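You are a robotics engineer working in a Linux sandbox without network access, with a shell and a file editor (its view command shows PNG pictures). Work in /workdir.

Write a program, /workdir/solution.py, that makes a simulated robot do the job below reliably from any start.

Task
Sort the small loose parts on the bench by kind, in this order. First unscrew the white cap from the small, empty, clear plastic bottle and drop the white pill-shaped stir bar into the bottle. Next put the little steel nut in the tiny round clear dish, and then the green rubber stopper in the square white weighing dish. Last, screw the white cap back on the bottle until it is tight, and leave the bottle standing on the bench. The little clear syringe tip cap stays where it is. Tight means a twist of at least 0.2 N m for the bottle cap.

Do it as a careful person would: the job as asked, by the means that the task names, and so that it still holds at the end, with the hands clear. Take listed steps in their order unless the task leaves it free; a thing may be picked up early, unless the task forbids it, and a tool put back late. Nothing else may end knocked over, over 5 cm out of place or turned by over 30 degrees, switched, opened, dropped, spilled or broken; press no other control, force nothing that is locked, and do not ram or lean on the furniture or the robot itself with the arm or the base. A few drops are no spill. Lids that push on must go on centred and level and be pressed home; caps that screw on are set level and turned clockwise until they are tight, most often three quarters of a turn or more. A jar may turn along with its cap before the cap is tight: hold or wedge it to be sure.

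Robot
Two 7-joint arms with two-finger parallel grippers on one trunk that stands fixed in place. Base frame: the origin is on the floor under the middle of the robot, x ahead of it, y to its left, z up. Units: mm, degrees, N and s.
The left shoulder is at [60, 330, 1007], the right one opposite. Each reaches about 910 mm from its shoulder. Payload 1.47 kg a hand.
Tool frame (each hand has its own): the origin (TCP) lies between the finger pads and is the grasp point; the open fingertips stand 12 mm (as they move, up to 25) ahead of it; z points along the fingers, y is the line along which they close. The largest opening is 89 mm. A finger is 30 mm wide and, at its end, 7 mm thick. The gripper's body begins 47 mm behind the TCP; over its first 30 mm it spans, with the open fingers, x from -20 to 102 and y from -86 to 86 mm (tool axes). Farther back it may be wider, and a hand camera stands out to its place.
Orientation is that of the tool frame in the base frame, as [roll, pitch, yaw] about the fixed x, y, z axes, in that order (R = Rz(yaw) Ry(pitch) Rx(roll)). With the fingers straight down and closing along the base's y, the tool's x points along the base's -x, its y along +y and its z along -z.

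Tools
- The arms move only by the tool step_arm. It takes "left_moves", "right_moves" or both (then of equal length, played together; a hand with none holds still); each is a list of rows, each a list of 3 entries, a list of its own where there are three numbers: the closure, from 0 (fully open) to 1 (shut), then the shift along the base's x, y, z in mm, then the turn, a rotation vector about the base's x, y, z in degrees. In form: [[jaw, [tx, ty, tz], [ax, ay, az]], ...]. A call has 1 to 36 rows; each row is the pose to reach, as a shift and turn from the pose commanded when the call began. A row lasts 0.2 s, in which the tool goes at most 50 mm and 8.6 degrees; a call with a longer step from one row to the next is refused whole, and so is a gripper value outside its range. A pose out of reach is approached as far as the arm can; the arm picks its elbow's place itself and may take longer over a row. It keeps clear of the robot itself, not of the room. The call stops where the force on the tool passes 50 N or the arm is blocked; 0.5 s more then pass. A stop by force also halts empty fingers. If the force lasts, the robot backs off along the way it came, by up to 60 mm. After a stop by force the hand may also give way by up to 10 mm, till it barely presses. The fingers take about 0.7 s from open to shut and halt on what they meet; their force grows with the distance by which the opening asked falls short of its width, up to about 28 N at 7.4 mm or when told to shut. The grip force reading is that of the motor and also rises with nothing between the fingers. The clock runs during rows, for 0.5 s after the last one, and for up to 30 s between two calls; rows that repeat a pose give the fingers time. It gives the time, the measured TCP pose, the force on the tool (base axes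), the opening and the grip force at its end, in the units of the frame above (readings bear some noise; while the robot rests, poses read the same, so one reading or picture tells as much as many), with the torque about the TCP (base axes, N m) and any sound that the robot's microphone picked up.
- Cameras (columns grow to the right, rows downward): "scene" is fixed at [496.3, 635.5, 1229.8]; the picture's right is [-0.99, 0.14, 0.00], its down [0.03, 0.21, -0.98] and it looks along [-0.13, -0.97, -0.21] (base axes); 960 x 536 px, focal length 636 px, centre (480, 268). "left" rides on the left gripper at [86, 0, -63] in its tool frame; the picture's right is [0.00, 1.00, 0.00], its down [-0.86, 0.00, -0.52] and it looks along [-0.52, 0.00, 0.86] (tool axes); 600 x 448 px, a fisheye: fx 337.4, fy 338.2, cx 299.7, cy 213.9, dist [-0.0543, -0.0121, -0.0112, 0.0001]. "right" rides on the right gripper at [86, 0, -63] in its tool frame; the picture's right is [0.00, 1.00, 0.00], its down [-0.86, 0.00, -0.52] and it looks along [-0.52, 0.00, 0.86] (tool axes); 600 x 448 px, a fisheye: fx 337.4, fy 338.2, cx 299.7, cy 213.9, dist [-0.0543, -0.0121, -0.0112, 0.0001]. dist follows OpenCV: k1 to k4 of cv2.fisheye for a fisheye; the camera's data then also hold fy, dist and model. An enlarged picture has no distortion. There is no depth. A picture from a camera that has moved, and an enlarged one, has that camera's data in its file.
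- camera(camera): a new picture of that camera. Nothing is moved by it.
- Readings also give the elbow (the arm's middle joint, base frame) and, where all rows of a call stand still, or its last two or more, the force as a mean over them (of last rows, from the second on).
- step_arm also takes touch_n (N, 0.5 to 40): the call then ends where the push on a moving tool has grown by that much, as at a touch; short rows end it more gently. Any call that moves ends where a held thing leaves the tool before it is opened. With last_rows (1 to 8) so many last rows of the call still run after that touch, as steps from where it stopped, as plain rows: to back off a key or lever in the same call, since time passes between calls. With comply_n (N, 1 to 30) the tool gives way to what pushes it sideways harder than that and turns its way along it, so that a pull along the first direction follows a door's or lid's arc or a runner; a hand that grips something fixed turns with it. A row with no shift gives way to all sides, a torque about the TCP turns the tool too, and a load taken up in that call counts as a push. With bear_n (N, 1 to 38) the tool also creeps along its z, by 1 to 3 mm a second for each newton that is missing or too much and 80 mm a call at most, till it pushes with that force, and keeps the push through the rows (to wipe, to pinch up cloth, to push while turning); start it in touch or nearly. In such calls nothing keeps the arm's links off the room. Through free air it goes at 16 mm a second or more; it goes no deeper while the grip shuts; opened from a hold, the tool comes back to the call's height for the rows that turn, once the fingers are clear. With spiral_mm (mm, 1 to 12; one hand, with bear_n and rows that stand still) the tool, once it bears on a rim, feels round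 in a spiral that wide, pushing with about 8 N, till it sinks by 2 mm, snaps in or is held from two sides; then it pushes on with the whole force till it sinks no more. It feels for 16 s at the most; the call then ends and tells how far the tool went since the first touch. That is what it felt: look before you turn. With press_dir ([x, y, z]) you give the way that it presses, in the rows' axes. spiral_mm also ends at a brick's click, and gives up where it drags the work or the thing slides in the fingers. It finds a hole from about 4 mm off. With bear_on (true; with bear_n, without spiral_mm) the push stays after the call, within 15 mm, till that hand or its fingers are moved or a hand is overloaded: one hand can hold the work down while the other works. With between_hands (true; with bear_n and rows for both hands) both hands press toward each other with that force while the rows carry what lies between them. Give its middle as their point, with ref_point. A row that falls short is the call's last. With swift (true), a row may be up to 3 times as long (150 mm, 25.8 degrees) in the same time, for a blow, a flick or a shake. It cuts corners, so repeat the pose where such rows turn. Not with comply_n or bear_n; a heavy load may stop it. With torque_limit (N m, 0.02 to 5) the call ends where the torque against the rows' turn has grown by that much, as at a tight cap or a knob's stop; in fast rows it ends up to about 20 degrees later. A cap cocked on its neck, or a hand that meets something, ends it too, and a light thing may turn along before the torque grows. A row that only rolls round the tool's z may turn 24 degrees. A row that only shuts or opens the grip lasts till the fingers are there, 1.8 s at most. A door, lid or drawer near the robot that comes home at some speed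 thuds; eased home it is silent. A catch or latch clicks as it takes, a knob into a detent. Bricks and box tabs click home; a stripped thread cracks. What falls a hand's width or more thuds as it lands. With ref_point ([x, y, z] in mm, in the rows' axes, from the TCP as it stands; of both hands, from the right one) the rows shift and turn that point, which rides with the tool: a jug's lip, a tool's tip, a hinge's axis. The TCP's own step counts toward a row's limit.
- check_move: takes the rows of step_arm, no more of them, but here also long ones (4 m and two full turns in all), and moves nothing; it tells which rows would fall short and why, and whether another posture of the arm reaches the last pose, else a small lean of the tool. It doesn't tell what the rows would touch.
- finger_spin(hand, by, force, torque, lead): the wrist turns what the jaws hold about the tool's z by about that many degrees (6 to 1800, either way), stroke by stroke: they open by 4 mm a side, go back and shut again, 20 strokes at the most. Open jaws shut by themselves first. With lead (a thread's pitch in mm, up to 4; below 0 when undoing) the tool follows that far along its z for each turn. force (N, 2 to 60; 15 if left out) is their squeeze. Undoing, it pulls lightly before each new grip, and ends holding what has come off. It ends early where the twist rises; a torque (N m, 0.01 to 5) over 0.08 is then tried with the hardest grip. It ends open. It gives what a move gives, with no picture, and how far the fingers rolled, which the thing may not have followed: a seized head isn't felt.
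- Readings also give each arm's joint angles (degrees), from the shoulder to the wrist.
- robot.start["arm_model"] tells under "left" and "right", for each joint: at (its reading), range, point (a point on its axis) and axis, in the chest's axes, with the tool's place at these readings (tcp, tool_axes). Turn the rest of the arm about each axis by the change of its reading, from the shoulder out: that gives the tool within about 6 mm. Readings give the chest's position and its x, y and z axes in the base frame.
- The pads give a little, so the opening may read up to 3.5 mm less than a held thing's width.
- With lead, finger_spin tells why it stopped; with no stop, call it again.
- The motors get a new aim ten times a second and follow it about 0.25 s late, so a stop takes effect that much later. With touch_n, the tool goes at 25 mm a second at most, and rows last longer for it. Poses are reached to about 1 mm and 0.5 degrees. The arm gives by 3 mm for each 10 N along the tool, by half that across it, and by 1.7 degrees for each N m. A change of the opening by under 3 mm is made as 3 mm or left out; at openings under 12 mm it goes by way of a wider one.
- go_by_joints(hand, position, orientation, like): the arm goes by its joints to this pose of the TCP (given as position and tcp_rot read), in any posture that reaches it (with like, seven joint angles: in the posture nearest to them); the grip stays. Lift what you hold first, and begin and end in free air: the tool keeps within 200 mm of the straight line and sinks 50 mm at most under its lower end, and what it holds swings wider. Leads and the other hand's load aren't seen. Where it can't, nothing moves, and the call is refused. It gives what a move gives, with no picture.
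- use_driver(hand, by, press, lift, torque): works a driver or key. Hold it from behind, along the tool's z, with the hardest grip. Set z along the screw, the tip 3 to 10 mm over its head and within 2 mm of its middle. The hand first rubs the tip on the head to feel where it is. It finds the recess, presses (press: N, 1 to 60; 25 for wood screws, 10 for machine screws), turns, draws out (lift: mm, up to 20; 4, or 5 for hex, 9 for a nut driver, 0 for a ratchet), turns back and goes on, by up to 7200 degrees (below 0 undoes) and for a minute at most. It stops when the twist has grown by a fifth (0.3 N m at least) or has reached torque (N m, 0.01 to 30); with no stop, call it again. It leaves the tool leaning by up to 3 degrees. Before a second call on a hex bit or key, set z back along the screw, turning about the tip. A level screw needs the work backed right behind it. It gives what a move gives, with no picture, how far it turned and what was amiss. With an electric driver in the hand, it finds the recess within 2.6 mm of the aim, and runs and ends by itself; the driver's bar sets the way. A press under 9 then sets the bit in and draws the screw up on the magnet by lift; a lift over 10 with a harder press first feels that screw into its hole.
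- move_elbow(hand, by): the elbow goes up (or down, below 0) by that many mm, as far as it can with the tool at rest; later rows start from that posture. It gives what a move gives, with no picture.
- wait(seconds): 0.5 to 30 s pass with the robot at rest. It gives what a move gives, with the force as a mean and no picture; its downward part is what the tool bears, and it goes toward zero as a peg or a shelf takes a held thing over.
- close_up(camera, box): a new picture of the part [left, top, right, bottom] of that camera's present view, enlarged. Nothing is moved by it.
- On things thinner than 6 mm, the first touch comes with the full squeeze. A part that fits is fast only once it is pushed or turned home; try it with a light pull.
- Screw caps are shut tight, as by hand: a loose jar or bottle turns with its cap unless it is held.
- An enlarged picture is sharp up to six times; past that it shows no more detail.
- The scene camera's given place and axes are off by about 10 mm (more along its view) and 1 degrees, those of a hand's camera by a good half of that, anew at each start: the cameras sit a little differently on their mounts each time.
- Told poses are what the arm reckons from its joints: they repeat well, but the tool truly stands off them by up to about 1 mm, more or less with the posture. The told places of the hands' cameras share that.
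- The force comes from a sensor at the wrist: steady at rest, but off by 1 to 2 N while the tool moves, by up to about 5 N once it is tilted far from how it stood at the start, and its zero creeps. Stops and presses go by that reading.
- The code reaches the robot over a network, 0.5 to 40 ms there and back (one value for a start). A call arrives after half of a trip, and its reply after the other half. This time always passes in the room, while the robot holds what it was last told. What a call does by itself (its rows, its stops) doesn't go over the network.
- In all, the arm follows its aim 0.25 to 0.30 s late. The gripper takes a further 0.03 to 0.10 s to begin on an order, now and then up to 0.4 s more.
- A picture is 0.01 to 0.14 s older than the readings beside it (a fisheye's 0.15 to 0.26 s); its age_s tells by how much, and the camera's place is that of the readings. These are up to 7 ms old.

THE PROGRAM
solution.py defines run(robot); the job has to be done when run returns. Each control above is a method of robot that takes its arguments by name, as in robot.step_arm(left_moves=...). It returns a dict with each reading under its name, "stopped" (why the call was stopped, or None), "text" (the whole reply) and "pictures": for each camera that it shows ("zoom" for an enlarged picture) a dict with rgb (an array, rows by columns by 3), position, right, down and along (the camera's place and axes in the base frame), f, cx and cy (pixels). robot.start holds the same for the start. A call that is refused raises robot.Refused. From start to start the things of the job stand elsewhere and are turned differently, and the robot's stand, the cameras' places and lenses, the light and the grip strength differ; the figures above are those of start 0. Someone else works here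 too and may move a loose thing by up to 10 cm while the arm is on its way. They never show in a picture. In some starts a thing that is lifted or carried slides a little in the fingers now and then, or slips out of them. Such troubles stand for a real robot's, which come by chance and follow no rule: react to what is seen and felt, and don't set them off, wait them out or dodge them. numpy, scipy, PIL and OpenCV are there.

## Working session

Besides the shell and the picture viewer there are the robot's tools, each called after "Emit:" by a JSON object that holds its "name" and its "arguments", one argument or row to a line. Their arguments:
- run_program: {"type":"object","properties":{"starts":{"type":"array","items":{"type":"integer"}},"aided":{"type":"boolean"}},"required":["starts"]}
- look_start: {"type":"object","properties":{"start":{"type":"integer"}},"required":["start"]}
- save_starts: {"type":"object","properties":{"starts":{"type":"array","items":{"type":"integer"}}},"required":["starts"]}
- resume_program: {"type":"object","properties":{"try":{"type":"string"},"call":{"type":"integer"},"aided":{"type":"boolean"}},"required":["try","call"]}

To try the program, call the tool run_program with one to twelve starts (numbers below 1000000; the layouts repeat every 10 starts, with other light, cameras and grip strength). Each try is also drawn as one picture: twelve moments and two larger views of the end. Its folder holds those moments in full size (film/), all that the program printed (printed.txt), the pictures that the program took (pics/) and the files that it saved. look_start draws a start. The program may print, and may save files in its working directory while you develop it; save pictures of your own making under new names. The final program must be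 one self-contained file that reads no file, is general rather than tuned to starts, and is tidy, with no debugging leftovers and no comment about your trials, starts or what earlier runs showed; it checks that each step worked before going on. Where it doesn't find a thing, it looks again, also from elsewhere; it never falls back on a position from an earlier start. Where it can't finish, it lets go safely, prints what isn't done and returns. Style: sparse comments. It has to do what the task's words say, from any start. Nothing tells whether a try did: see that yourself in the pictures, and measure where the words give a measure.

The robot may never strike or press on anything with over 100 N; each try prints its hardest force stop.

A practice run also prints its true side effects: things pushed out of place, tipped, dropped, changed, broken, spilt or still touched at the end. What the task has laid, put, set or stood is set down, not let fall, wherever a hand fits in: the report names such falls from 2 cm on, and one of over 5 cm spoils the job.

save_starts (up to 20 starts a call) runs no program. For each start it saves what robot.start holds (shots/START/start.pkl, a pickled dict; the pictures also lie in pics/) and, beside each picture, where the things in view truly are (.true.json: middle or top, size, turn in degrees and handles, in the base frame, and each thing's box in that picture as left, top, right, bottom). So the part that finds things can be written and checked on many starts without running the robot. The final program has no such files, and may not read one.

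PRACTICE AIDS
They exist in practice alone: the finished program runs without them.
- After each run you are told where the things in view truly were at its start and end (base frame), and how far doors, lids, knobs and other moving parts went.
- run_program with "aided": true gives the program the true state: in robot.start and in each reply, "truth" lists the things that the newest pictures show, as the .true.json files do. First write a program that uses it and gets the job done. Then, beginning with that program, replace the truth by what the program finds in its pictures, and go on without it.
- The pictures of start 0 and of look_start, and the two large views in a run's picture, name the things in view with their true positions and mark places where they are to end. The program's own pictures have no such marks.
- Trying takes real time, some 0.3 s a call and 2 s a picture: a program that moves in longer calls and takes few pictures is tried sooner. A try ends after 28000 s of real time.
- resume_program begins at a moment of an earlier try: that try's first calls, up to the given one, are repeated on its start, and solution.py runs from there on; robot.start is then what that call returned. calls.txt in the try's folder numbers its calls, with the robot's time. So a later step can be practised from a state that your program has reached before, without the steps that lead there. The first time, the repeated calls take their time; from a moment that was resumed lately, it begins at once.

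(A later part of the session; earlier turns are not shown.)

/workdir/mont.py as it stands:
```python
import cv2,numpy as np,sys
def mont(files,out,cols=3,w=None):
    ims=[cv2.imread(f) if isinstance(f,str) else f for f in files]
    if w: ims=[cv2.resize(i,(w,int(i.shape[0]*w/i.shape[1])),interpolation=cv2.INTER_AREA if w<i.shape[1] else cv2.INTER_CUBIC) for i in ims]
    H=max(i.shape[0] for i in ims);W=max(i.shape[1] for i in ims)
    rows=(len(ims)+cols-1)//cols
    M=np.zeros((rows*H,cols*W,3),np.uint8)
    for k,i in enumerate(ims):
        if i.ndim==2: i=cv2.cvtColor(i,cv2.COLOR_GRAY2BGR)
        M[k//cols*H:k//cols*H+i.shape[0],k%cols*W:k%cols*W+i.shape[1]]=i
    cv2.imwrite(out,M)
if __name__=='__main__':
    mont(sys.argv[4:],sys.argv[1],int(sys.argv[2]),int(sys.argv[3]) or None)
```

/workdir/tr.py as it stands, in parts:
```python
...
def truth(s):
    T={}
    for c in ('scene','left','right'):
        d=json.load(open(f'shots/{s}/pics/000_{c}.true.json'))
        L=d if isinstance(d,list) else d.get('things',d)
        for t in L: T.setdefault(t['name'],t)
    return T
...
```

View /workdir/v/a.png

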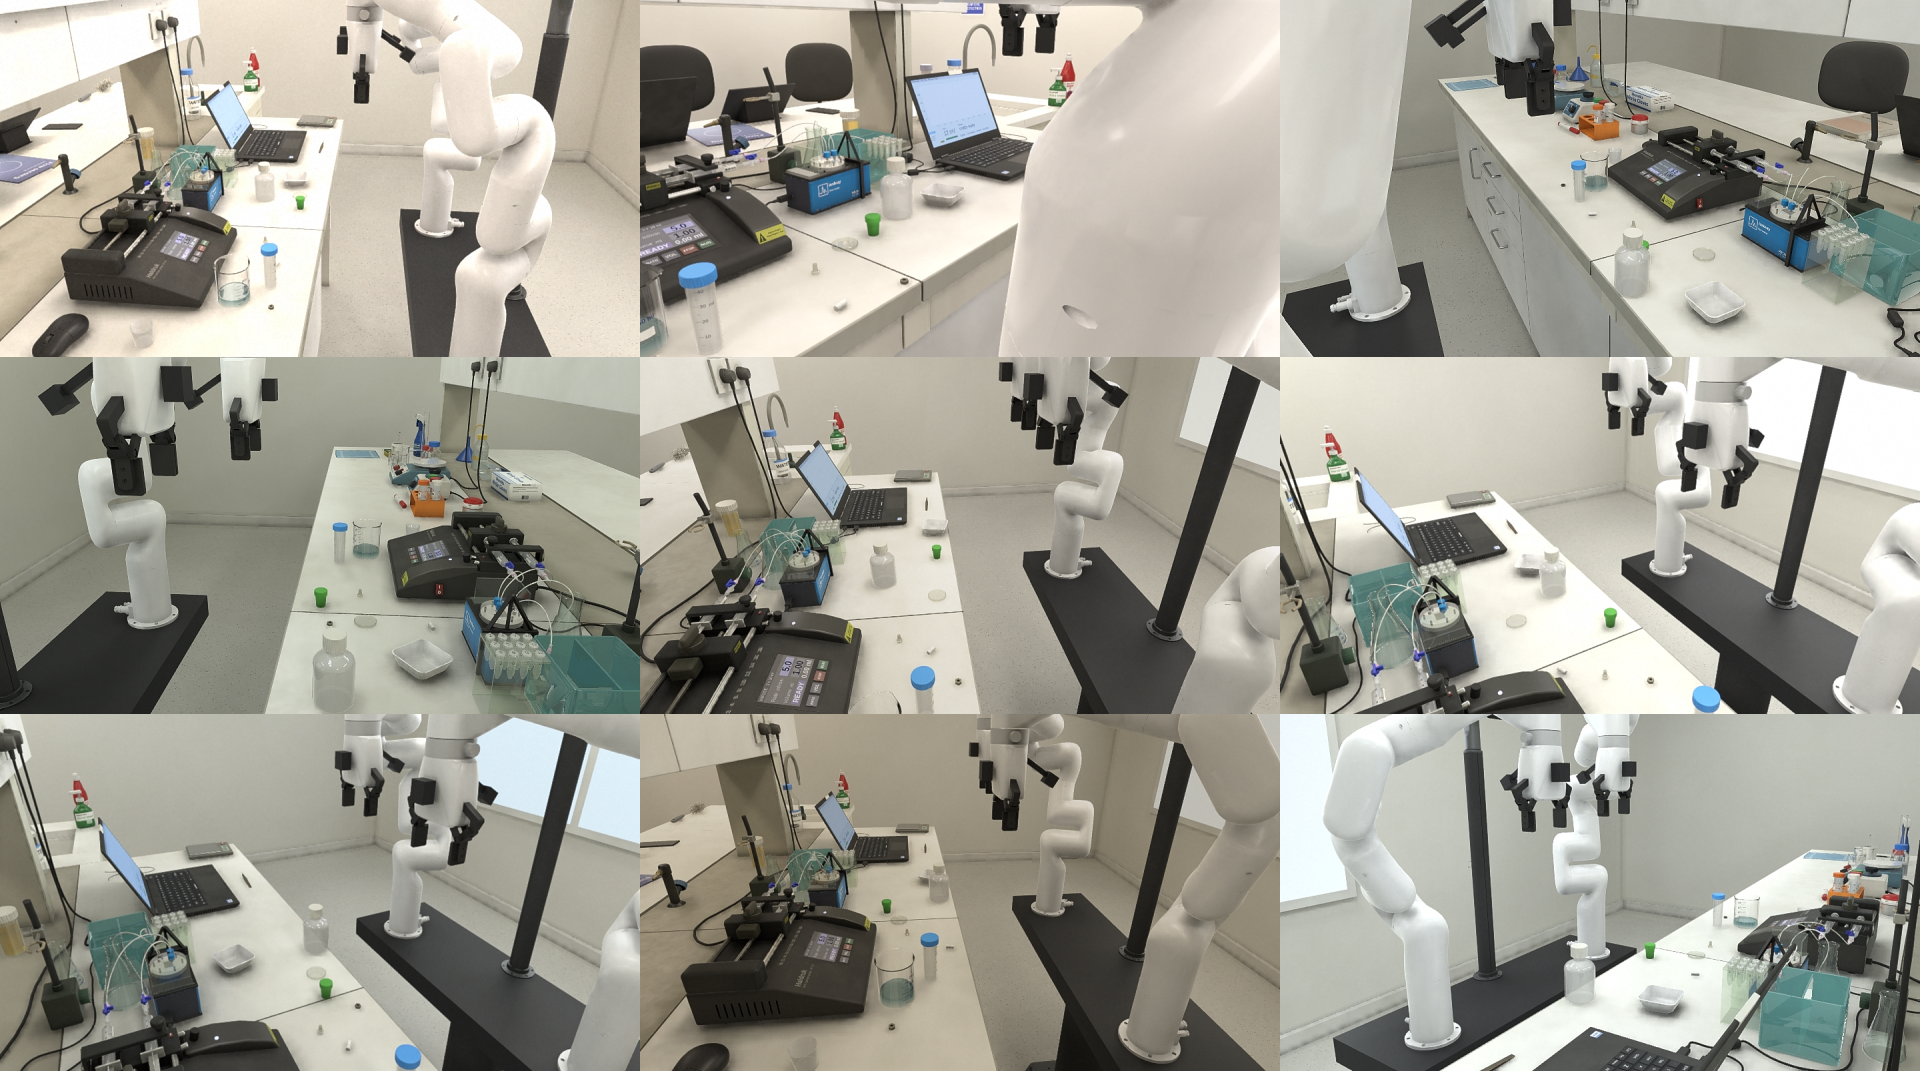

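View /workdir/v/b.png

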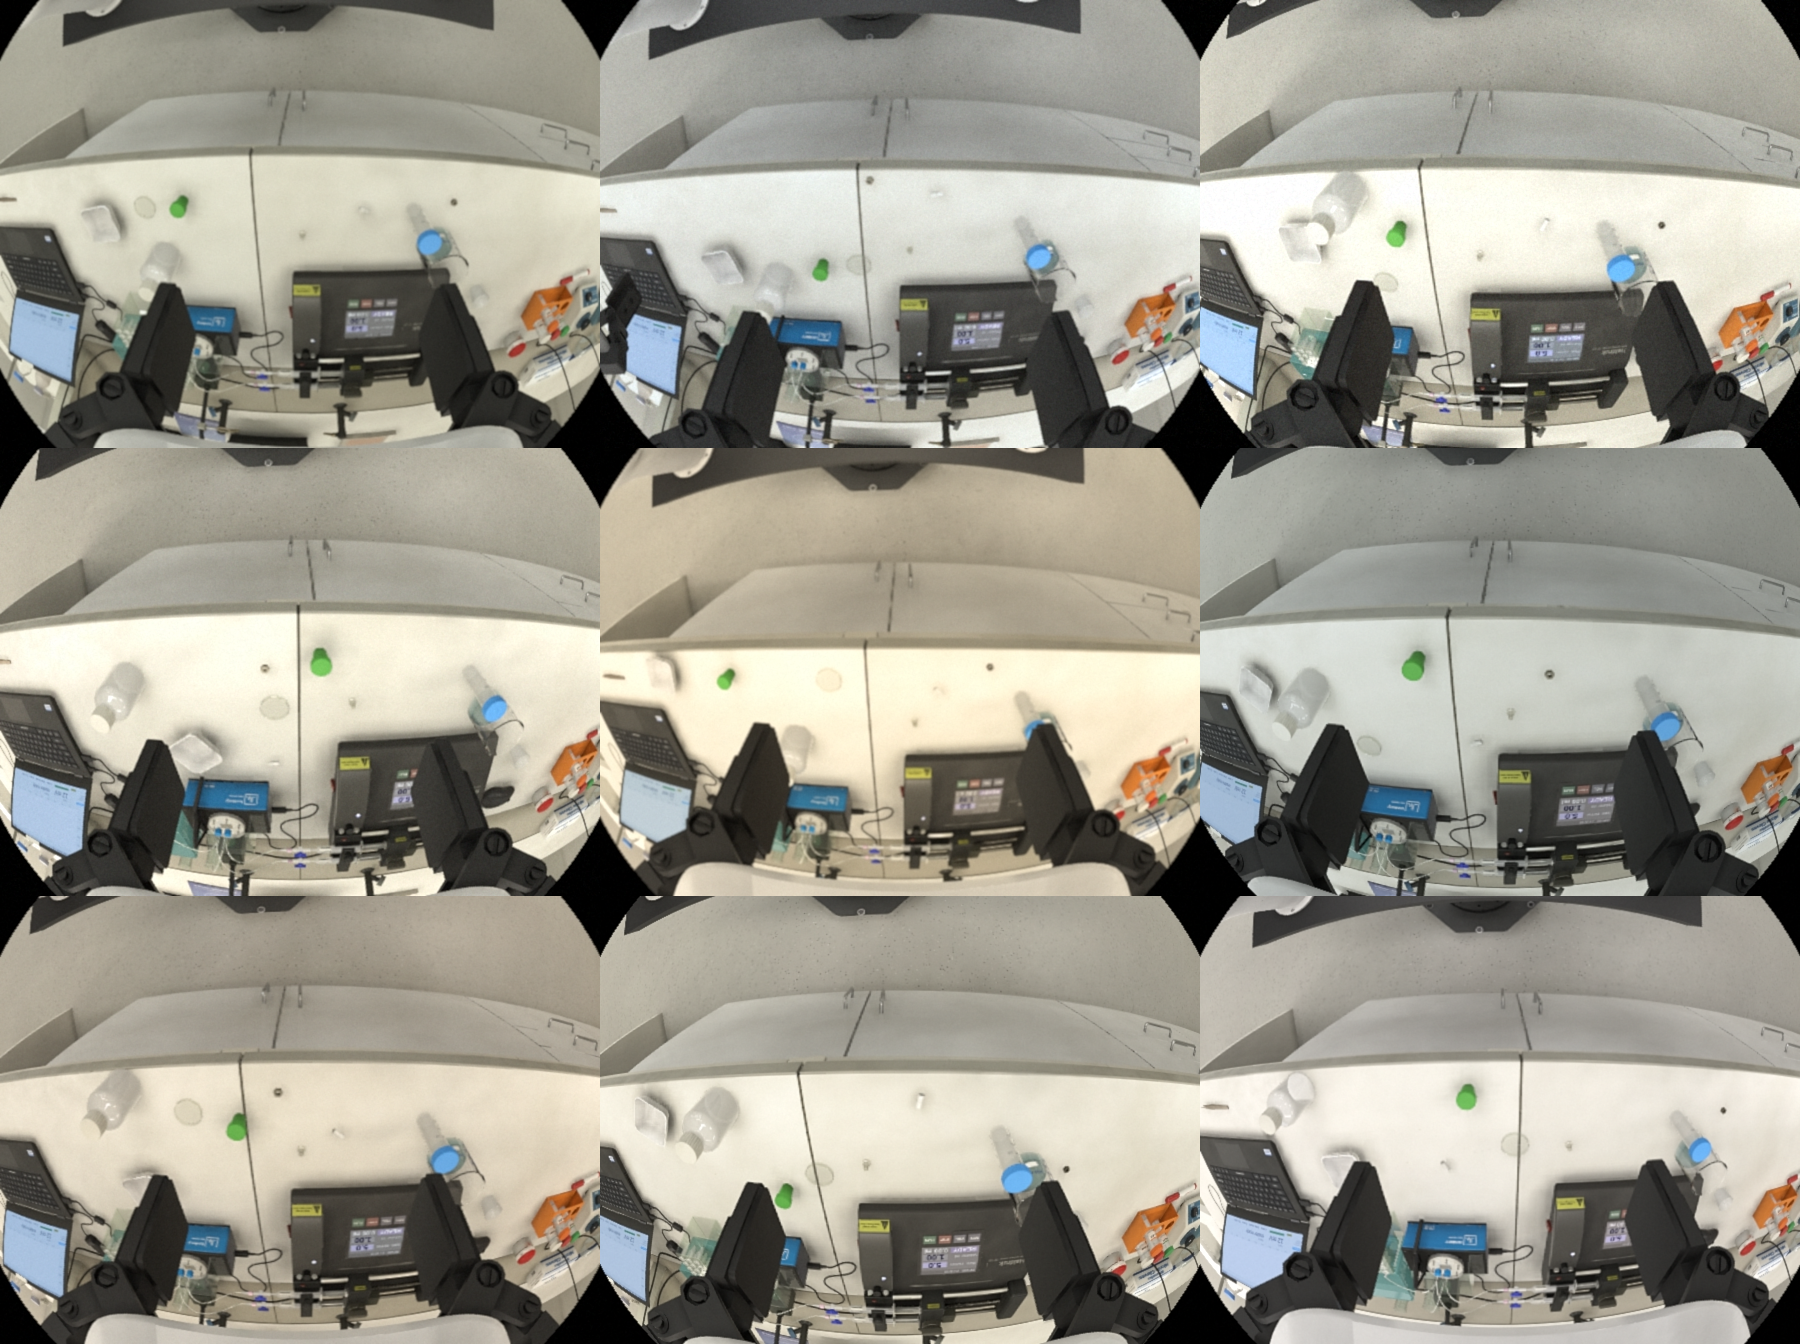

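View /workdir/v/c.png

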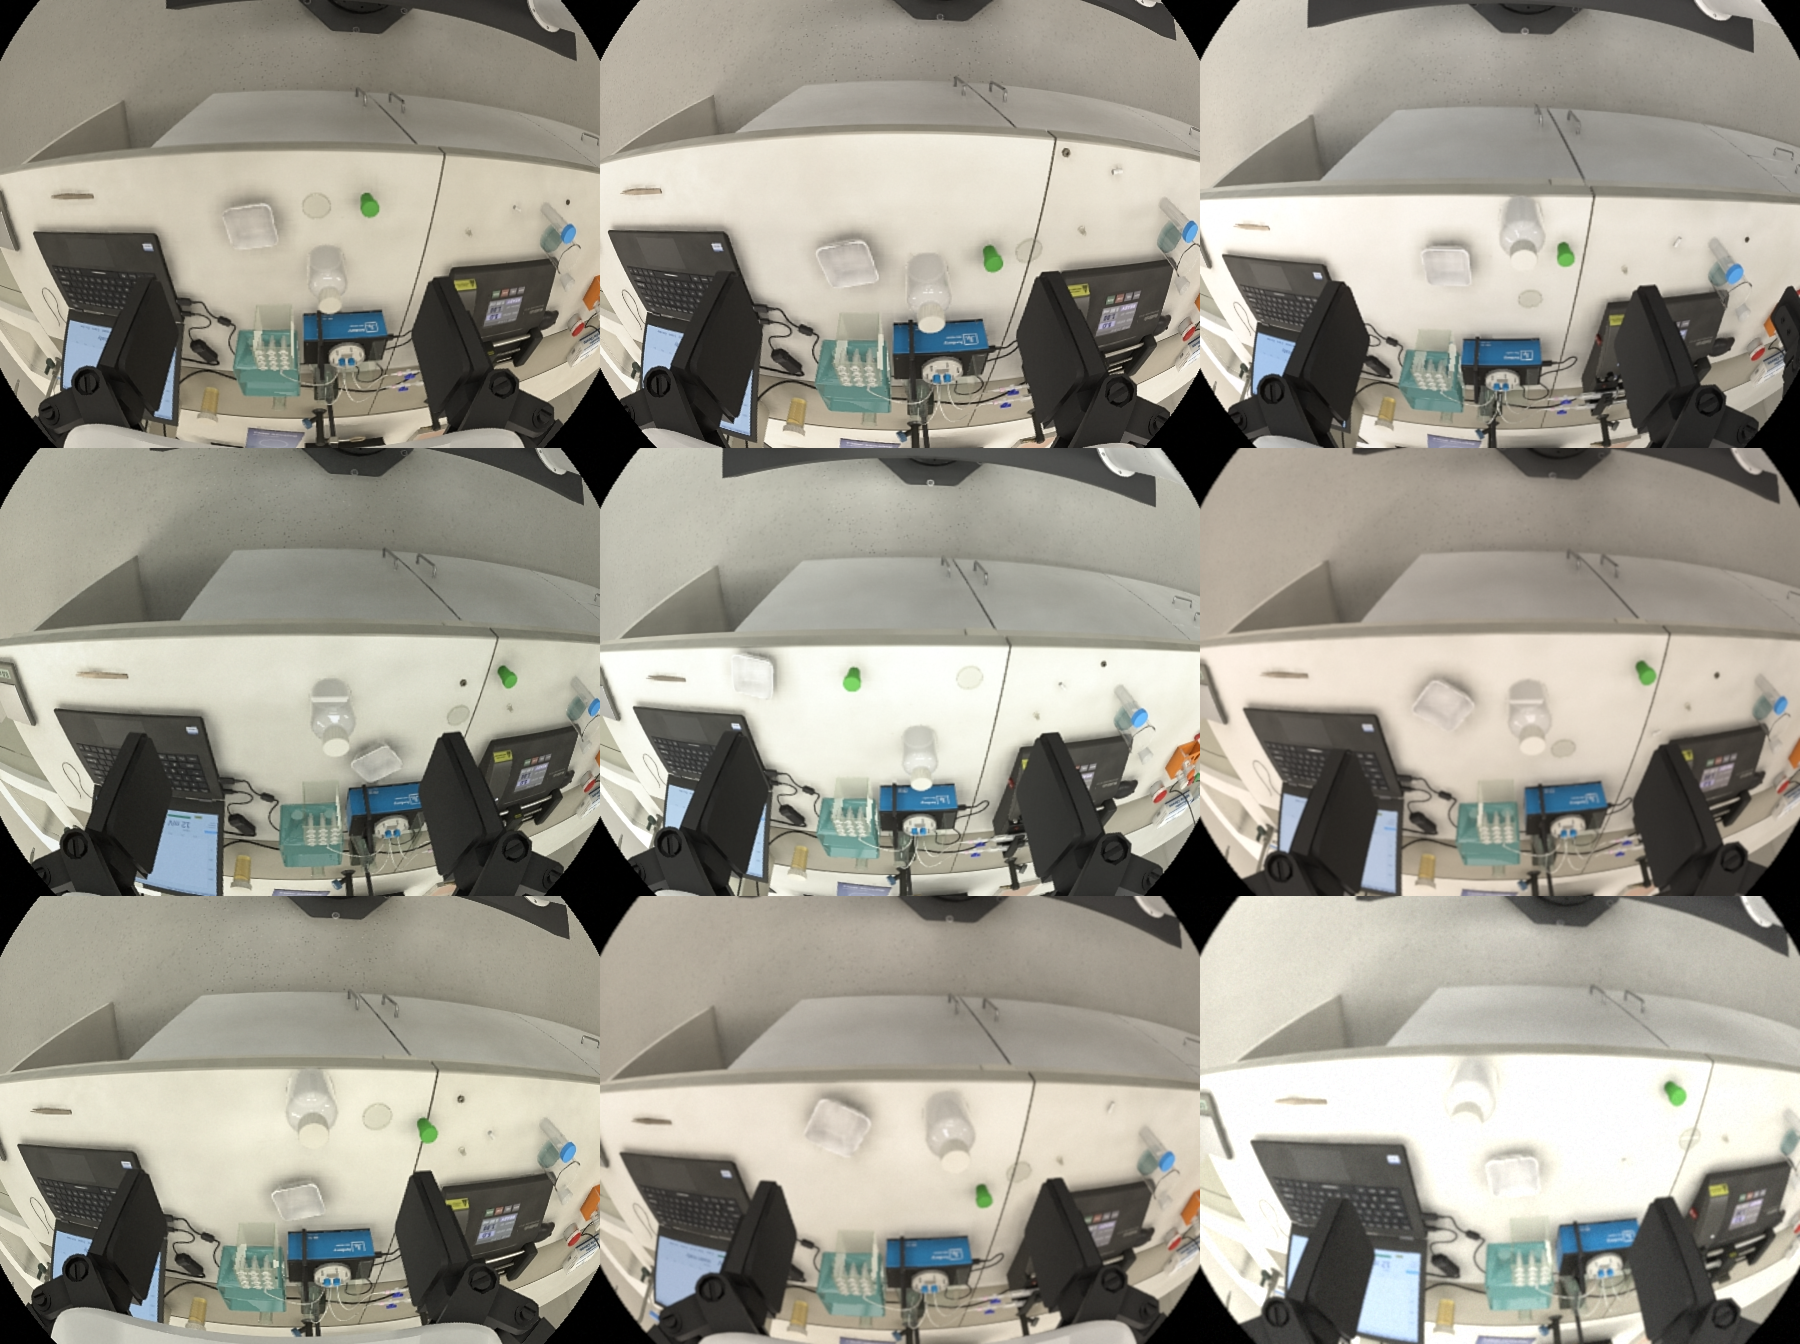

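```bash
cd /workdir; python3 - <<'E'
import pickle
for s in range(0,20,2):
    d=pickle.load(open(f'shots/{s}/start.pkl','rb'))
    for c in('left','right'):
        p=d['pictures'][c]; print(s,c,p['f'],p['fy'],p['cx'],p['cy'],p['dist'],p['rgb'].shape,p['age_s'],d[c+'_joint angles'])
E
cat > solution.py <<'E'
import numpy as np, cv2, time
from scipy.spatial.transform import Rotation as Rot
def save(n,p): cv2.imwrite(n+'.png',p['rgb'][...,::-1])
def run(robot):
    print([m for m in dir(robot) if not m.startswith('_')])
    t=time.time()
    r=robot.close_up(camera='scene',box=[470,0,720,180]); print(r['text'],r.keys(),{k:(v if k!='rgb' else v.shape) for k,v in r['pictures']['zoom'].items()}); save('grip',r['pictures']['zoom'])
    r=robot.close_up(camera='scene',box=[340,280,500,420]); save('bottle',r['pictures']['zoom']); print(r['pictures']['zoom']['rgb'].shape)
    r=robot.close_up(camera='scene',box=[280,390,440,536]); save('small',r['pictures']['zoom'])
    print(time.time()-t)
    rows=[[0,[190*k/6,0,-150*k/6],[0,0,0]] for k in range(1,7)]
    r=robot.step_arm(left_moves=rows); print(r['text'],r.keys(),r['pictures'].keys() if 'pictures' in r else None)
    print(time.time()-t)
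    r=robot.camera(camera='left'); print(r['text'],r.keys()); save('l1',r['pictures']['left'])
    r=robot.close_up(camera='left',box=[100,0,500,300]); print(r['text'],{k:(v if k!='rgb' else v.shape) for k,v in r['pictures']['zoom'].items()}); save('l2',r['pictures']['zoom'])
    r=robot.close_up(camera='left',box=[250,50,400,200]); print(r['text'],{k:(v if k!='rgb' else v.shape) for k,v in r['pictures']['zoom'].items()}); save('l3',r['pictures']['zoom'])
    r=robot.check_move(left_moves=[[0,[300,-200,-100],[0,0,0]]]); print(r)
    r=robot.check_move(left_moves=[[0,[0,-20,-10],[0,0,0]]]); print(r)
    r=robot.check_move(left_moves=[[0,[-200,-290,100],[0,0,0]]]); print(r)
    print(time.time()-t)
E
```

```text
0 left 337.4 338.2 299.7 213.9 [-0.0543 -0.0121 -0.0112  0.0001] (448, 600, 3) 0.197 [38.2, -10.1, 7.4, 81.6, 1.3, 108.5, -134.1]
0 right 337.4 338.2 299.7 213.9 [-0.0543 -0.0121 -0.0112  0.0001] (448, 600, 3) 0.228 [69.5, -39.3, -24.3, 102.2, -16.5, 113.7, -136.6]
2 left 337.4 338.2 299.7 213.9 [-0.0543 -0.0121 -0.0112  0.0001] (448, 600, 3) 0.22 [40.2, -13.4, 1.2, 74.2, 0.3, 119.2, -138.4]
2 right 337.4 338.2 299.7 213.9 [-0.0543 -0.0121 -0.0112  0.0001] (448, 600, 3) 0.181 [66.1, -20.2, -25.1, 91.8, -8.8, 106.4, -140.3]
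4 left 337.4 338.2 299.7 213.9 [-0.0543 -0.0121 -0.0112  0.0001] (448, 600, 3) 0.159 [42.2, -8.8, -5.4, 83.6, -0.9, 105.2, -143.3]
4 right 337.4 338.2 299.7 213.9 [-0.0543 -0.0121 -0.0112  0.0001] (448, 600, 3) 0.219 [74.5, -30.5, -28.4, 93.3, -15.3, 113.3, -136.6]
6 left 337.4 338.2 299.7 213.9 [-0.0543 -0.0121 -0.0112  0.0001] (448, 600, 3) 0.187 [44.8, -13.1, -8.2, 91.8, -1.9, 101.3, -143.6]
6 right 337.4 338.2 299.7 213.9 [-0.0543 -0.0121 -0.0112  0.0001] (448, 600, 3) 0.216 [69.9, -26.6, -26.6, 87.9, -12.8, 115.6, -139.9]
8 left 337.4 338.2 299.7 213.9 [-0.0543 -0.0121 -0.0112  0.0001] (448, 600, 3) 0.222 [49.9, -15.3, -12.8, 93.5, -3.4, 101.4, -143.1]
8 right 337.4 338.2 299.7 213.9 [-0.0543 -0.0121 -0.0112  0.0001] (448, 600, 3) 0.228 [69.4, -25.8, -26.7, 94.7, -11.9, 108.3, -138.9]
10 left 337.4 338.2 299.7 213.9 [-0.0543 -0.0121 -0.0112  0.0001] (448, 600, 3) 0.222 [35.7, 7.2, 5.4, 54.7, -0.8, 118.3, -139.5]
10 right 337.4 338.2 299.7 213.9 [-0.0543 -0.0121 -0.0112  0.0001] (448, 600, 3) 0.179 [74.4, -41.3, -23.4, 93.0, -18.6, 124.4, -134.4]
12 left 337.4 338.2 299.7 213.9 [-0.0543 -0.0121 -0.0112  0.0001] (448, 600, 3) 0.224 [45.8, -11.6, -10.6, 80.9, -2.2, 110.5, -145.3]
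12 right 337.4 338.2 299.7 213.9 [-0.0543 -0.0121 -0.0112  0.0001] (448, 600, 3) 0.228 [47.8, -15.6, -5.4, 73.0, -1.7, 122.5, -138.2]
14 left 337.4 338.2 299.7 213.9 [-0.0543 -0.0121 -0.0112  0.0001] (448, 600, 3) 0.196 [51.3, -12.9, -14.5, 84.5, -3.4, 108.0, -144.0]
14 right 337.4 338.2 299.7 213.9 [-0.0543 -0.0121 -0.0112  0.0001] (448, 600, 3) 0.186 [65.0, -23.2, -24.5, 91.2, -10.0, 109.8, -141.0]
16 left 337.4 338.2 299.7 213.9 [-0.0543 -0.0121 -0.0112  0.0001] (448, 600, 3) 0.235 [39.9, -8.8, 5.5, 76.7, 0.9, 112.1, -134.3]
16 right 337.4 338.2 299.7 213.9 [-0.0543 -0.0121 -0.0112  0.0001] (448, 600, 3) 0.2 [54.9, -23.4, -10.1, 76.6, -5.1, 126.3, -137.3]
18 left 337.4 338.2 299.7 213.9 [-0.0543 -0.0121 -0.0112  0.0001] (448, 600, 3) 0.175 [46.0, -12.4, -9.0, 91.1, -2.0, 101.2, -143.1]
18 right 337.4 338.2 299.7 213.9 [-0.0543 -0.0121 -0.0112  0.0001] (448, 600, 3) 0.191 [39.5, -16.7, 2.3, 84.6, 0.7, 112.2, -137.8]
```

Emit:
{"name": "run_program", "arguments": {
  "starts": [0],
  "aided": true
}}

```text
start 0: the program ran to its end; ended at 3 s after 10 calls; force stops 0; side effects: none; picture: runs/002_start0/film.png
truly, at the start (base frame, mm): plastic bottle middle [449.0, -271.0, 954.0], turned 160.0 degrees; magnetic stir bar middle [540.0, -90.0, 904.0], turned -4.0 degrees; steel nut middle [561.0, 76.0, 902.0], turned 168.0 degrees; small clear dish middle [500.0, 31.0, 903.0], turned -115.0 degrees; rubber stopper middle [597.0, -102.0, 918.0], turned 109.0 degrees; weighing dish middle [511.0, -171.0, 913.0], turned -82.0 degrees; bottle cap middle [449.0, -271.0, 1002.0], turned 160.0 degrees; tube cap middle [491.0, 310.0, 993.0], turned -110.0 degrees; syringe tip cap middle [540.0, 128.0, 908.0], turned -90.0 degrees; sample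 tube middle [491.0, 310.0, 948.0], turned -110.0 degrees
truly, at the end (base frame, mm): plastic bottle middle [449.0, -271.0, 954.0], turned 160.0 degrees; magnetic stir bar middle [540.0, -90.0, 904.0], turned -4.0 degrees; steel nut middle [561.0, 76.0, 902.0], turned 168.0 degrees; small clear dish middle [500.0, 31.0, 903.0], turned -115.0 degrees; rubber stopper middle [597.0, -102.0, 918.0], turned 109.0 degrees; weighing dish middle [511.0, -171.0, 913.0], turned -82.0 degrees; syringe tip cap middle [540.0, 128.0, 908.0], turned -90.0 degrees; pump power switch middle [700.0, 108.0, 932.0], turned to 12.0 degrees (shut -12.0, open 12.0); bottle cap middle [449.0, -271.0, 1002.0], turned 160.0 degrees; run key middle [664.0, 221.0, 945.0], slid to -0.0 (shut 0.0, open 2.0); tube cap middle [491.0, 310.0, 993.0], turned -110.0 degrees; stop key middle [664.0, 245.0, 945.0], slid to -0.0 (shut 0.0, open 2.0); sample tube middle [491.0, 310.0, 948.0], turned -110.0 degrees; tube fitting middle [757.0, -76.0, 999.0], turned -89.0 degrees; tube fitting middle [757.0, -93.0, 999.0], turned -89.0 degrees; splash shield middle [767.0, -51.0, 999.0], turned -89.0 degrees
truly, parts that move: pump power switch turns from -12 (shut) to 12 (open) degrees: 12 at the start, 12 to 12 on the way, 12 at the end; run key slides from 0 (shut) to 2 (open) mm: -0 at the start, -0 to -0 on the way, -0 at the end; stop key slides from 0 (shut) to 2 (open) mm: -0 at the start, -0 to -0 on the way, -0 at the end
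s about the base axes)', 'truth': [{'name': 'plastic bottle', 'centre': [449.0, -271.0, 954.0], 'size': [62.0, 62.0, 109.0], 'yaw': 160.0, 'tilt': 0, 'foot_top_z': [900.0, 1009.0]}, {'name': 'magnetic stir bar', 'centre': [540.0, -90.0, 904.0], 'size': [18.0, 8.0, 8.0], 'yaw': -4.0, 'tilt': 0, 'foot_top_z': [900.0, 908.0]}, {'name': 'steel nut', 'centre': [561.0, 76.0, 902.0], 'size': [12.0, 11.0, 5.0], 'yaw': 168.0, 'tilt': 0, 'foot_top_z': [900.0, 905.0]}, {'name': 'small clear dish', 'centre': [500.0, 31.0, 903.0], 'size': [43.0, 43.0, 7.0], 'yaw': -115.0, 'tilt': 0, 'foot_top_z': [900.0, 907.0]}, {'name': 'rubber stopper', 'centre': [597.0, -102.0, 918.0], 'size': [27.0, 27.0, 36.0], 'yaw': 109.0, 'tilt': 0, 'foot_top_z': [900.0, 936.0]}, {'name': 'weighing dish', 'centre': [511.0, -171.0, 913.0], 'size': [75.0, 75.0, 26.0], 'yaw': -82.0, 'tilt': 0, 'foot_top_z': [900.0, 926.0]}, {'name': 'syringe tip cap', 'centre': [540.0, 128.0, 908.0], 'size': [12.0, 12.0, 16.0], 'yaw': -90.0, 'tilt': 0, 'foot_top_z': [900.0, 916.0]}, {'name': 'pump power switch', 'centre': [700.0, 108.0, 932.0], 'handles': [[700.0, 105.0, 933.0]], 'moves': 'turns', 'axis': [-1.0, 0.0, 0.0], 'pivot': [700.0, 109.0, 932.0], 'now': 12.0, 'shut_open': [-12.0, 12.0]}, {'name': 'bottle cap', 'centre': [449.0, -271.0, 1002.0], 'size': [33.0, 33.0, 21.0], 'yaw': 160.0, 'tilt': 0, 'foot_top_z': [991.0, 1012.0]}, {'name': 'run key', 'centre': [664.0, 221.0, 945.0], 'handles': [[663.0, 221.0, 947.0]], 'moves': 'slides', 'axis': [0.31, 0.0, -0.95], 'now': -0.0, 'shut_open': [0.0, 2.0]}, {'name': 'tube cap', 'centre': [491.0, 310.0, 993.0], 'size': [36.0, 36.0, 12.0], 'yaw': -110.0, 'tilt': 0, 'foot_top_z': [987.0, 999.0]}, {'name': 'stop key', 'centre': [664.0, 245.0, 945.0], 'handles': [[663.0, 245.0, 947.0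]], 'moves': 'slides', 'axis': [0.31, 0.0, -0.95], 'now': -0.0, 'shut_open': [0.0, 2.0]}, {'name': 'sample tube', 'centre': [491.0, 310.0, 948.0], 'size': [30.0, 28.0, 96.0], 'yaw': -110.0, 'tilt': 0, 'foot_top_z': [900.0, 996.0]}, {'name': 'tube fitting', 'centre': [757.0, -76.0, 999.0], 'size': [12.0, 12.0, 16.0], 'yaw': -89.0, 'tilt': 0, 'foot_top_z': [991.0, 1007.0]}, {'name': 'tube fitting', 'centre': [757.0, -93.0, 999.0], 'size': [12.0, 12.0, 16.0], 'yaw': -89.0, 'tilt': 0, 'foot_top_z': [991.0, 1007.0]}, {'name': 'splash shield', 'centre': [767.0, -51.0, 999.0], 'size': [80.0, 70.0, 50.0], 'yaw': -89.0, 'tilt': 0, 'foot_top_z': [974.0, 1024.0]}], 'pictures': {}}
16.690587520599365
```

```bash
cd /workdir; ls -R runs/002_start0 | head -40; sed "s/'truth': \[.*\]}\]//" runs/002_start0/printed.txt | cut -c1-900; cat runs/002_start0/calls.txt | cut -c1-200
```

```text
runs/002_start0:
bottle.png
calls.txt
film
film.png
grip.png
l1.png
l2.png
l3.png
pics
printed.txt
small.png
solution.py

runs/002_start0/film:
00_0s.png
01_0s.png
02_0s.png
03_0s.png
04_0s.png
05_0s.png
06_3s.png
07_3s.png
08_3s.png
09_3s.png
10_3s.png
11_3s.png

runs/002_start0/pics:
000_left.json
000_left.png
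000_right.json
000_right.png
000_scene.json
000_scene.png
001_zoom.json
001_zoom.png
002_zoom.json
002_zoom.png
003_zoom.json
['Refused', 'start']
2.98 times; it has an f, cx and cy of its own dict_keys(['stopped', 'text', '2.98 times; it has an f, cx and cy of its own', 'truth', 'pictures']) {'position': array([ 496.3,  635.5, 1229.8]), 'right': array([-0.9908,  0.1353,  0.    ]), 'down': array([ 0.0281,  0.2057, -0.9782]), 'along': array([-0.1323, -0.9692, -0.2076]), 'f': 1894.6, 'cx': 137.6, 'cy': 798.0, 'age_s': 0.022, 'rgb': (536, 960, 3)}
(536, 960, 3)
5.291211843490601
clock: 2.7
left_position: [505.6, 53.6, 1090.9]
left_tcp_rot: [180.0, 0.0, 180.0]
left_wrist_force: [0.0, 0.0, -0.1]
left_torque: [0.01, -0.01, 0.0]
left_finger_gap: 88.9
left_grasp_force: 0.0
left_joint angles: [31.1, 9.7, 0.8, 84.8, -0.2, 85.5, -148.1]
left_elbow: [146.0, 277.1, 1286.9]
right_position: [304.8, -245.2, 1222.6]
right_tcp_rot: [-180.0, 0.0, -180.0]
right_wrist_force: [0.0, 0.1, 0.0]
right_torque: [-0.01, 0.0, -0.01]
right_finger_gap: 88.9
right_grasp_force: 0.1
right_joint angles: [69.5, -39.3, -24.3, 102.2, -16.5, 113.7, -136.6]
right_elbow: [28.0, -477.1, 1263.9]
left joints allow a turn about the tool's z of: [30.0, -320.0]
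chest position: [0.0, 0.1, 1007.0]
chest axes: [[1.0, 0.0, 0.0], [0.0, 1.0, 0.0], [0.0, 0.0, 1.0]] dict_keys(['stopped', 'text', 'clock', 'left_position', 'left_tcp_rot', 'left_wrist_force', 'left_torque', 'left_finger_gap', 'left_grasp_force', 'left_joint angles', 'left_elbow', 'right_position', 'right_tcp_rot', 'right_wrist_force', 'right_torque', 'right_finger_gap', 'right_grasp_force', 'right_joint angles', 'right_elbow', "left joints allow a turn about the tool's z of", 'chest position', 'chest axes', 'truth', 'pictures']) dict_keys([])
7.811028242111206
taken dict_keys(['stopped', 'text', 'taken', 'truth', 'pictures'])
0.98 times; it has an f, cx and cy of its own {'position': array([ 419.8,   53.5, 1153.1]), 'right': array([-0.001 ,  1.    ,  0.0014]), 'down': array([8.572e-01, 2.000e-04, 5.150e-01]), 'along': array([ 0.515 ,  0.0017, -0.8572]), 'f': 331.1, 'cx': 299.1, 'cy': 409.0, 'age_s': 0.224, 'rgb': (600, 600, 3)}
3.44 times; it has an f, cx and cy of its own {'position': array([ 419.7,   53.5, 1153. ]), 'right': array([-0.001 ,  1.    ,  0.0015]), 'down': array([8.572e-01, 1.000e-04, 5.150e-01]), 'along': array([ 0.515 ,  0.0018, -0.8572]), 'f': 1159.8, 'cx': 196.4, 'cy': 647.5, 'age_s': 0.221, 'rgb': (600, 600, 3)}
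{'stopped': None, 'text': 'left hand would fall short: row 1 (row 1: the arm is stretched; short by 239.0 mm and 0.0 degrees; no clear posture reaches the last pose from here)', 'left hand would fall short': 'row 1 (row 1: the arm is stretched; short by 239.0 mm and 0.0 degrees; no clear posture reaches the last pose from here)', , 'pictures': {}}
{'stopped': None, 'text': 'every row is in reach', 'every row is in reach': '', , 'pictures': {}}
{'stopped': None, 'text': 'left hand would fall short: row 1 (row 1: the arm would meet the other arm; short by 82.0 mm and 0.0 degrees; no clear posture reaches the last pose from here; it does with the tool turned by [-30.0, 0.0, 0.0] degrees about the base axes)', 'left hand would fall short': 'row 1 (row 1: the arm would meet the other arm; short by 82.0 mm and 0.0 degrees; no clear posture reaches the last pose from here; it does with the tool turned by [-30.0, 0.0, 0.0] degrees about the base axes)', , 'pictures': {}}
16.690587520599365
1 0.1 s close_up
2 0.1 s close_up
3 0.2 s close_up
4 2.7 s step_arm
5 2.7 s camera
6 2.7 s close_up
7 2.8 s close_up
8 2.8 s check_move
9 2.8 s check_move
10 2.8 s check_move
```

```bash
cd /workdir; R=runs/002_start0; python3 mont.py v/a.png 2 0 $R/{grip,bottle,small}.png;  python3 mont.py v/b.png 3 0 $R/{l1,l2,l3}.png
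```

```text
(no output)
```

View /workdir/v/a.png

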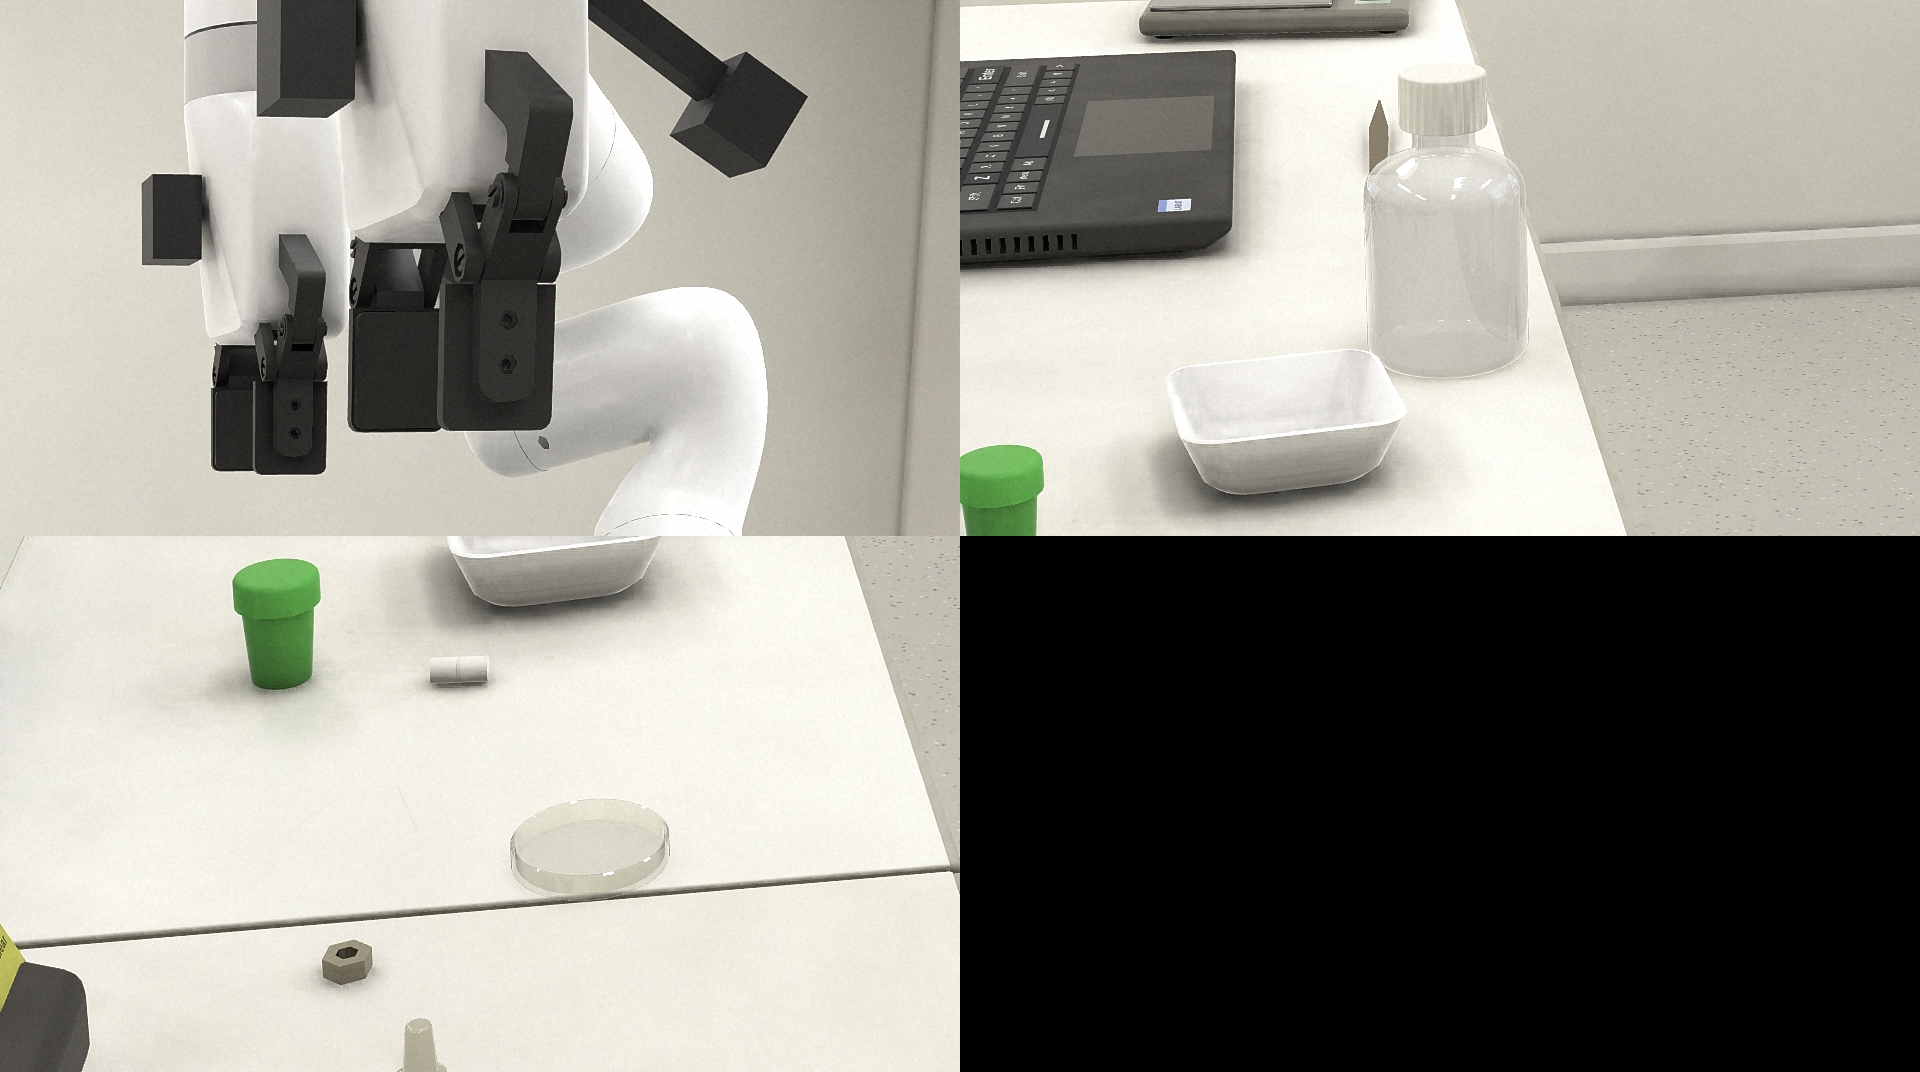

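View /workdir/v/b.png

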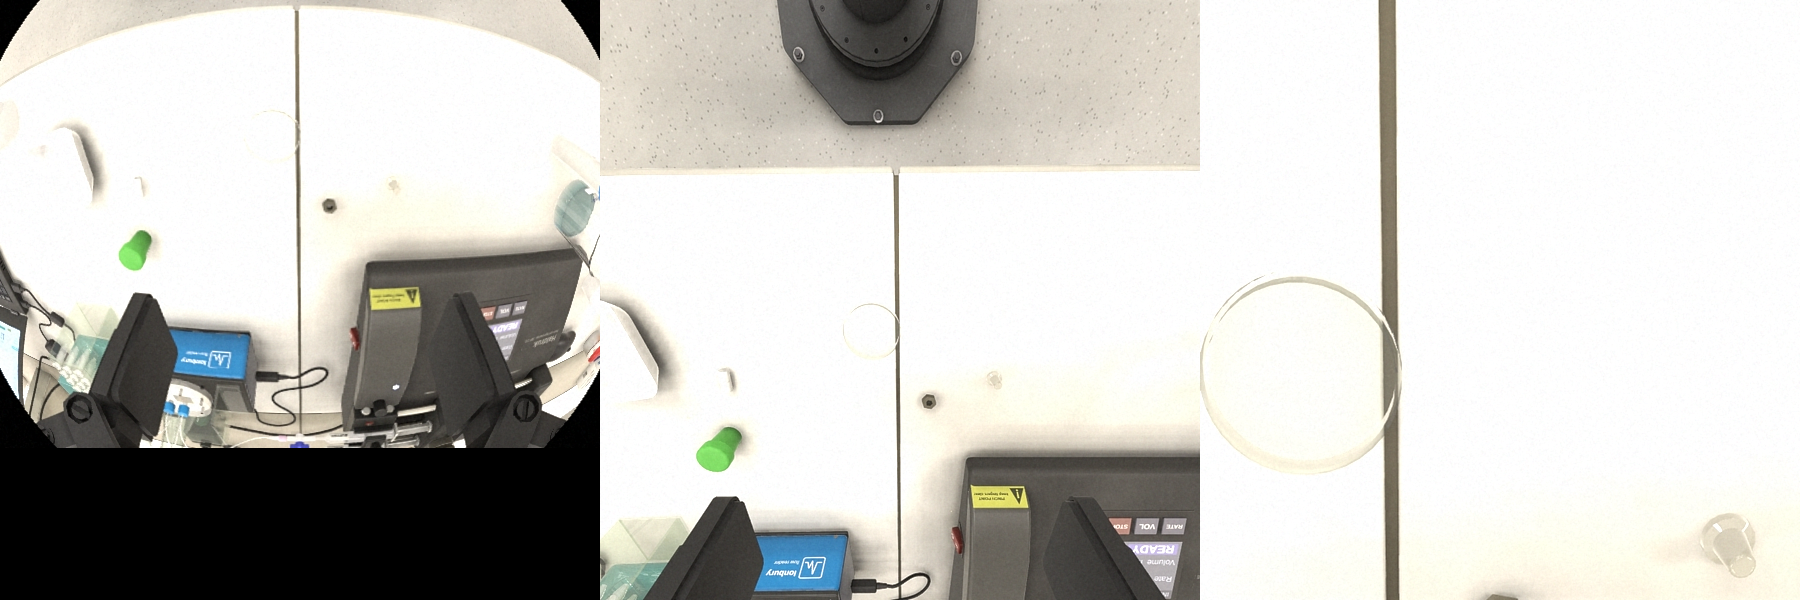

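```bash
cd /workdir; cat > base0.py <<'E'
import numpy as np, cv2, time, pickle
from scipy.spatial.transform import Rotation as Rot
def save(n,p):
    cv2.imwrite(n+'.png',p['rgb'][...,::-1]); pickle.dump({k:v for k,v in p.items() if k!='rgb'},open(n+'.pkl','wb'))
def frame(az,tilt=0.0):
    "tool down, camera side (x) towards azimuth az; tilt>0 swings the fingers towards the camera side"
    a=np.radians(az); x=np.array([np.cos(a),np.sin(a),0]); z=np.array([0,0,-1.]); y=np.cross(z,x)
    return np.column_stack([x,y,z])@Rot.from_rotvec([0,np.radians(tilt),0]).as_matrix()
class B:
    def __init__(s,robot):
        s.r=robot; s.st=dict(robot.start); s.jaw={'left':0.,'right':0.}; s.truth={}
        s.up(robot.start)
    def up(s,r):
        s.st.update(r)
        for t in r.get('truth',[]): s.truth[t['name']]=t
        return r
    def p(s,h): return np.array(s.st[h+'_position'])
    def R(s,h): return Rot.from_euler('xyz',s.st[h+'_tcp_rot'],degrees=True).as_matrix()
    def rows(s,h,p=None,R=None,jaw=None,step=40,hold=2,rv=None):
        d=np.zeros(3) if p is None else np.array(p,float)-s.p(h)
        if rv is None: rv=np.zeros(3) if R is None else Rot.from_matrix(R@s.R(h).T).as_rotvec(degrees=True)
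        rv=np.array(rv,float)
        if jaw is not None: s.jaw[h]=jaw
        n=int(max(1,np.ceil(np.linalg.norm(d)/step),np.ceil(np.linalg.norm(rv)/8)))
        rows=[[s.jaw[h],(d*k/n).tolist(),(rv*k/n).tolist()] for k in range(1,n+1)]
        return rows+[rows[-1]]*hold
    def go(s,h,p=None,R=None,jaw=None,step=40,hold=2,rv=None,**kw):
        r=s.up(s.r.step_arm(**{h+'_moves':s.rows(h,p,R,jaw,step,hold,rv)},**kw))
        if r['stopped']: print('STOP',r['stopped'])
        return r
    def show(s,h,tag=''):
        print(tag,h,*[f"{k}={s.st.get(h+'_'+k)}" for k in('position','tcp_rot','wrist_force','torque','finger_gap','grasp_force','joint angles')],'t',s.st['clock'])
    def extra(s,r):
        print('   >>',[l for l in r['text'].split('\n') if not l.startswith(('left_','right_','chest','clock'))])
    def pic(s,c,n):
        p=s.up(s.r.camera(camera=c))['pictures'][c]; save(n,p); return p
    def zoom(s,c,box,n):
        p=s.up(s.r.close_up(camera=c,box=[int(b) for b in box]))['pictures']['zoom']; save(n,p); return p
    def szoom(s,pt,mm,n):
        c=s.r.start['pictures']['scene'] if 'scene' in s.r.start.get('pictures',{}) else s.pic('scene','sc')
        v=np.array(pt)-c['position']; z=v@c['along']; u=c['cx']+c['f']*(v@c['right'])/z; w=c['cy']+c['f']*(v@c['down'])/z; a=mm*c['f']/z
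        return s.zoom('scene',[max(0,u-a*1.79),max(0,w-a),min(960,u+a*1.79),min(536,w+a)],n)
E
cat base0.py - > solution.py <<'E'
def run(robot):
    b=B(robot); h='left'
    b.go(h,[450,150,1050],frame(172)); b.show(h); b.szoom(b.p(h)+[0,0,110],170,'g1')
    b.go(h,R=frame(262)); b.show(h); b.szoom(b.p(h)+[0,0,110],170,'g2')
    b.go(h,jaw=0.63,hold=5); b.show(h); b.szoom(b.p(h)+[0,0,40],100,'g3')
    b.go(h,jaw=1,hold=5); b.show(h); b.szoom(b.p(h)+[0,0,40],100,'g4')
    b.go(h,[480,50,1100],frame(180),jaw=0)
    k=0
    for p,az,t in [([480,50,1100],180,0),([480,50,1100],180,0),([480,50,1100],180,30),([530,50,1100],180,30),([530,0,1000],180,0),([530,0,1000],180,30),([530,0,960],180,0),([530,0,1000],270,0),([530,0,1100],270,0),([530,0,1100],360,0),([530,0,1000],360,0)]:
        b.go(h,p,frame(az,t)); q=b.pic(h,f'e{k}'); k+=1
        g=q['rgb'].mean(2); print(p,az,t,np.percentile(g,[10,50,75,90,97]),g.mean())
E
```

```text
(no output)
```

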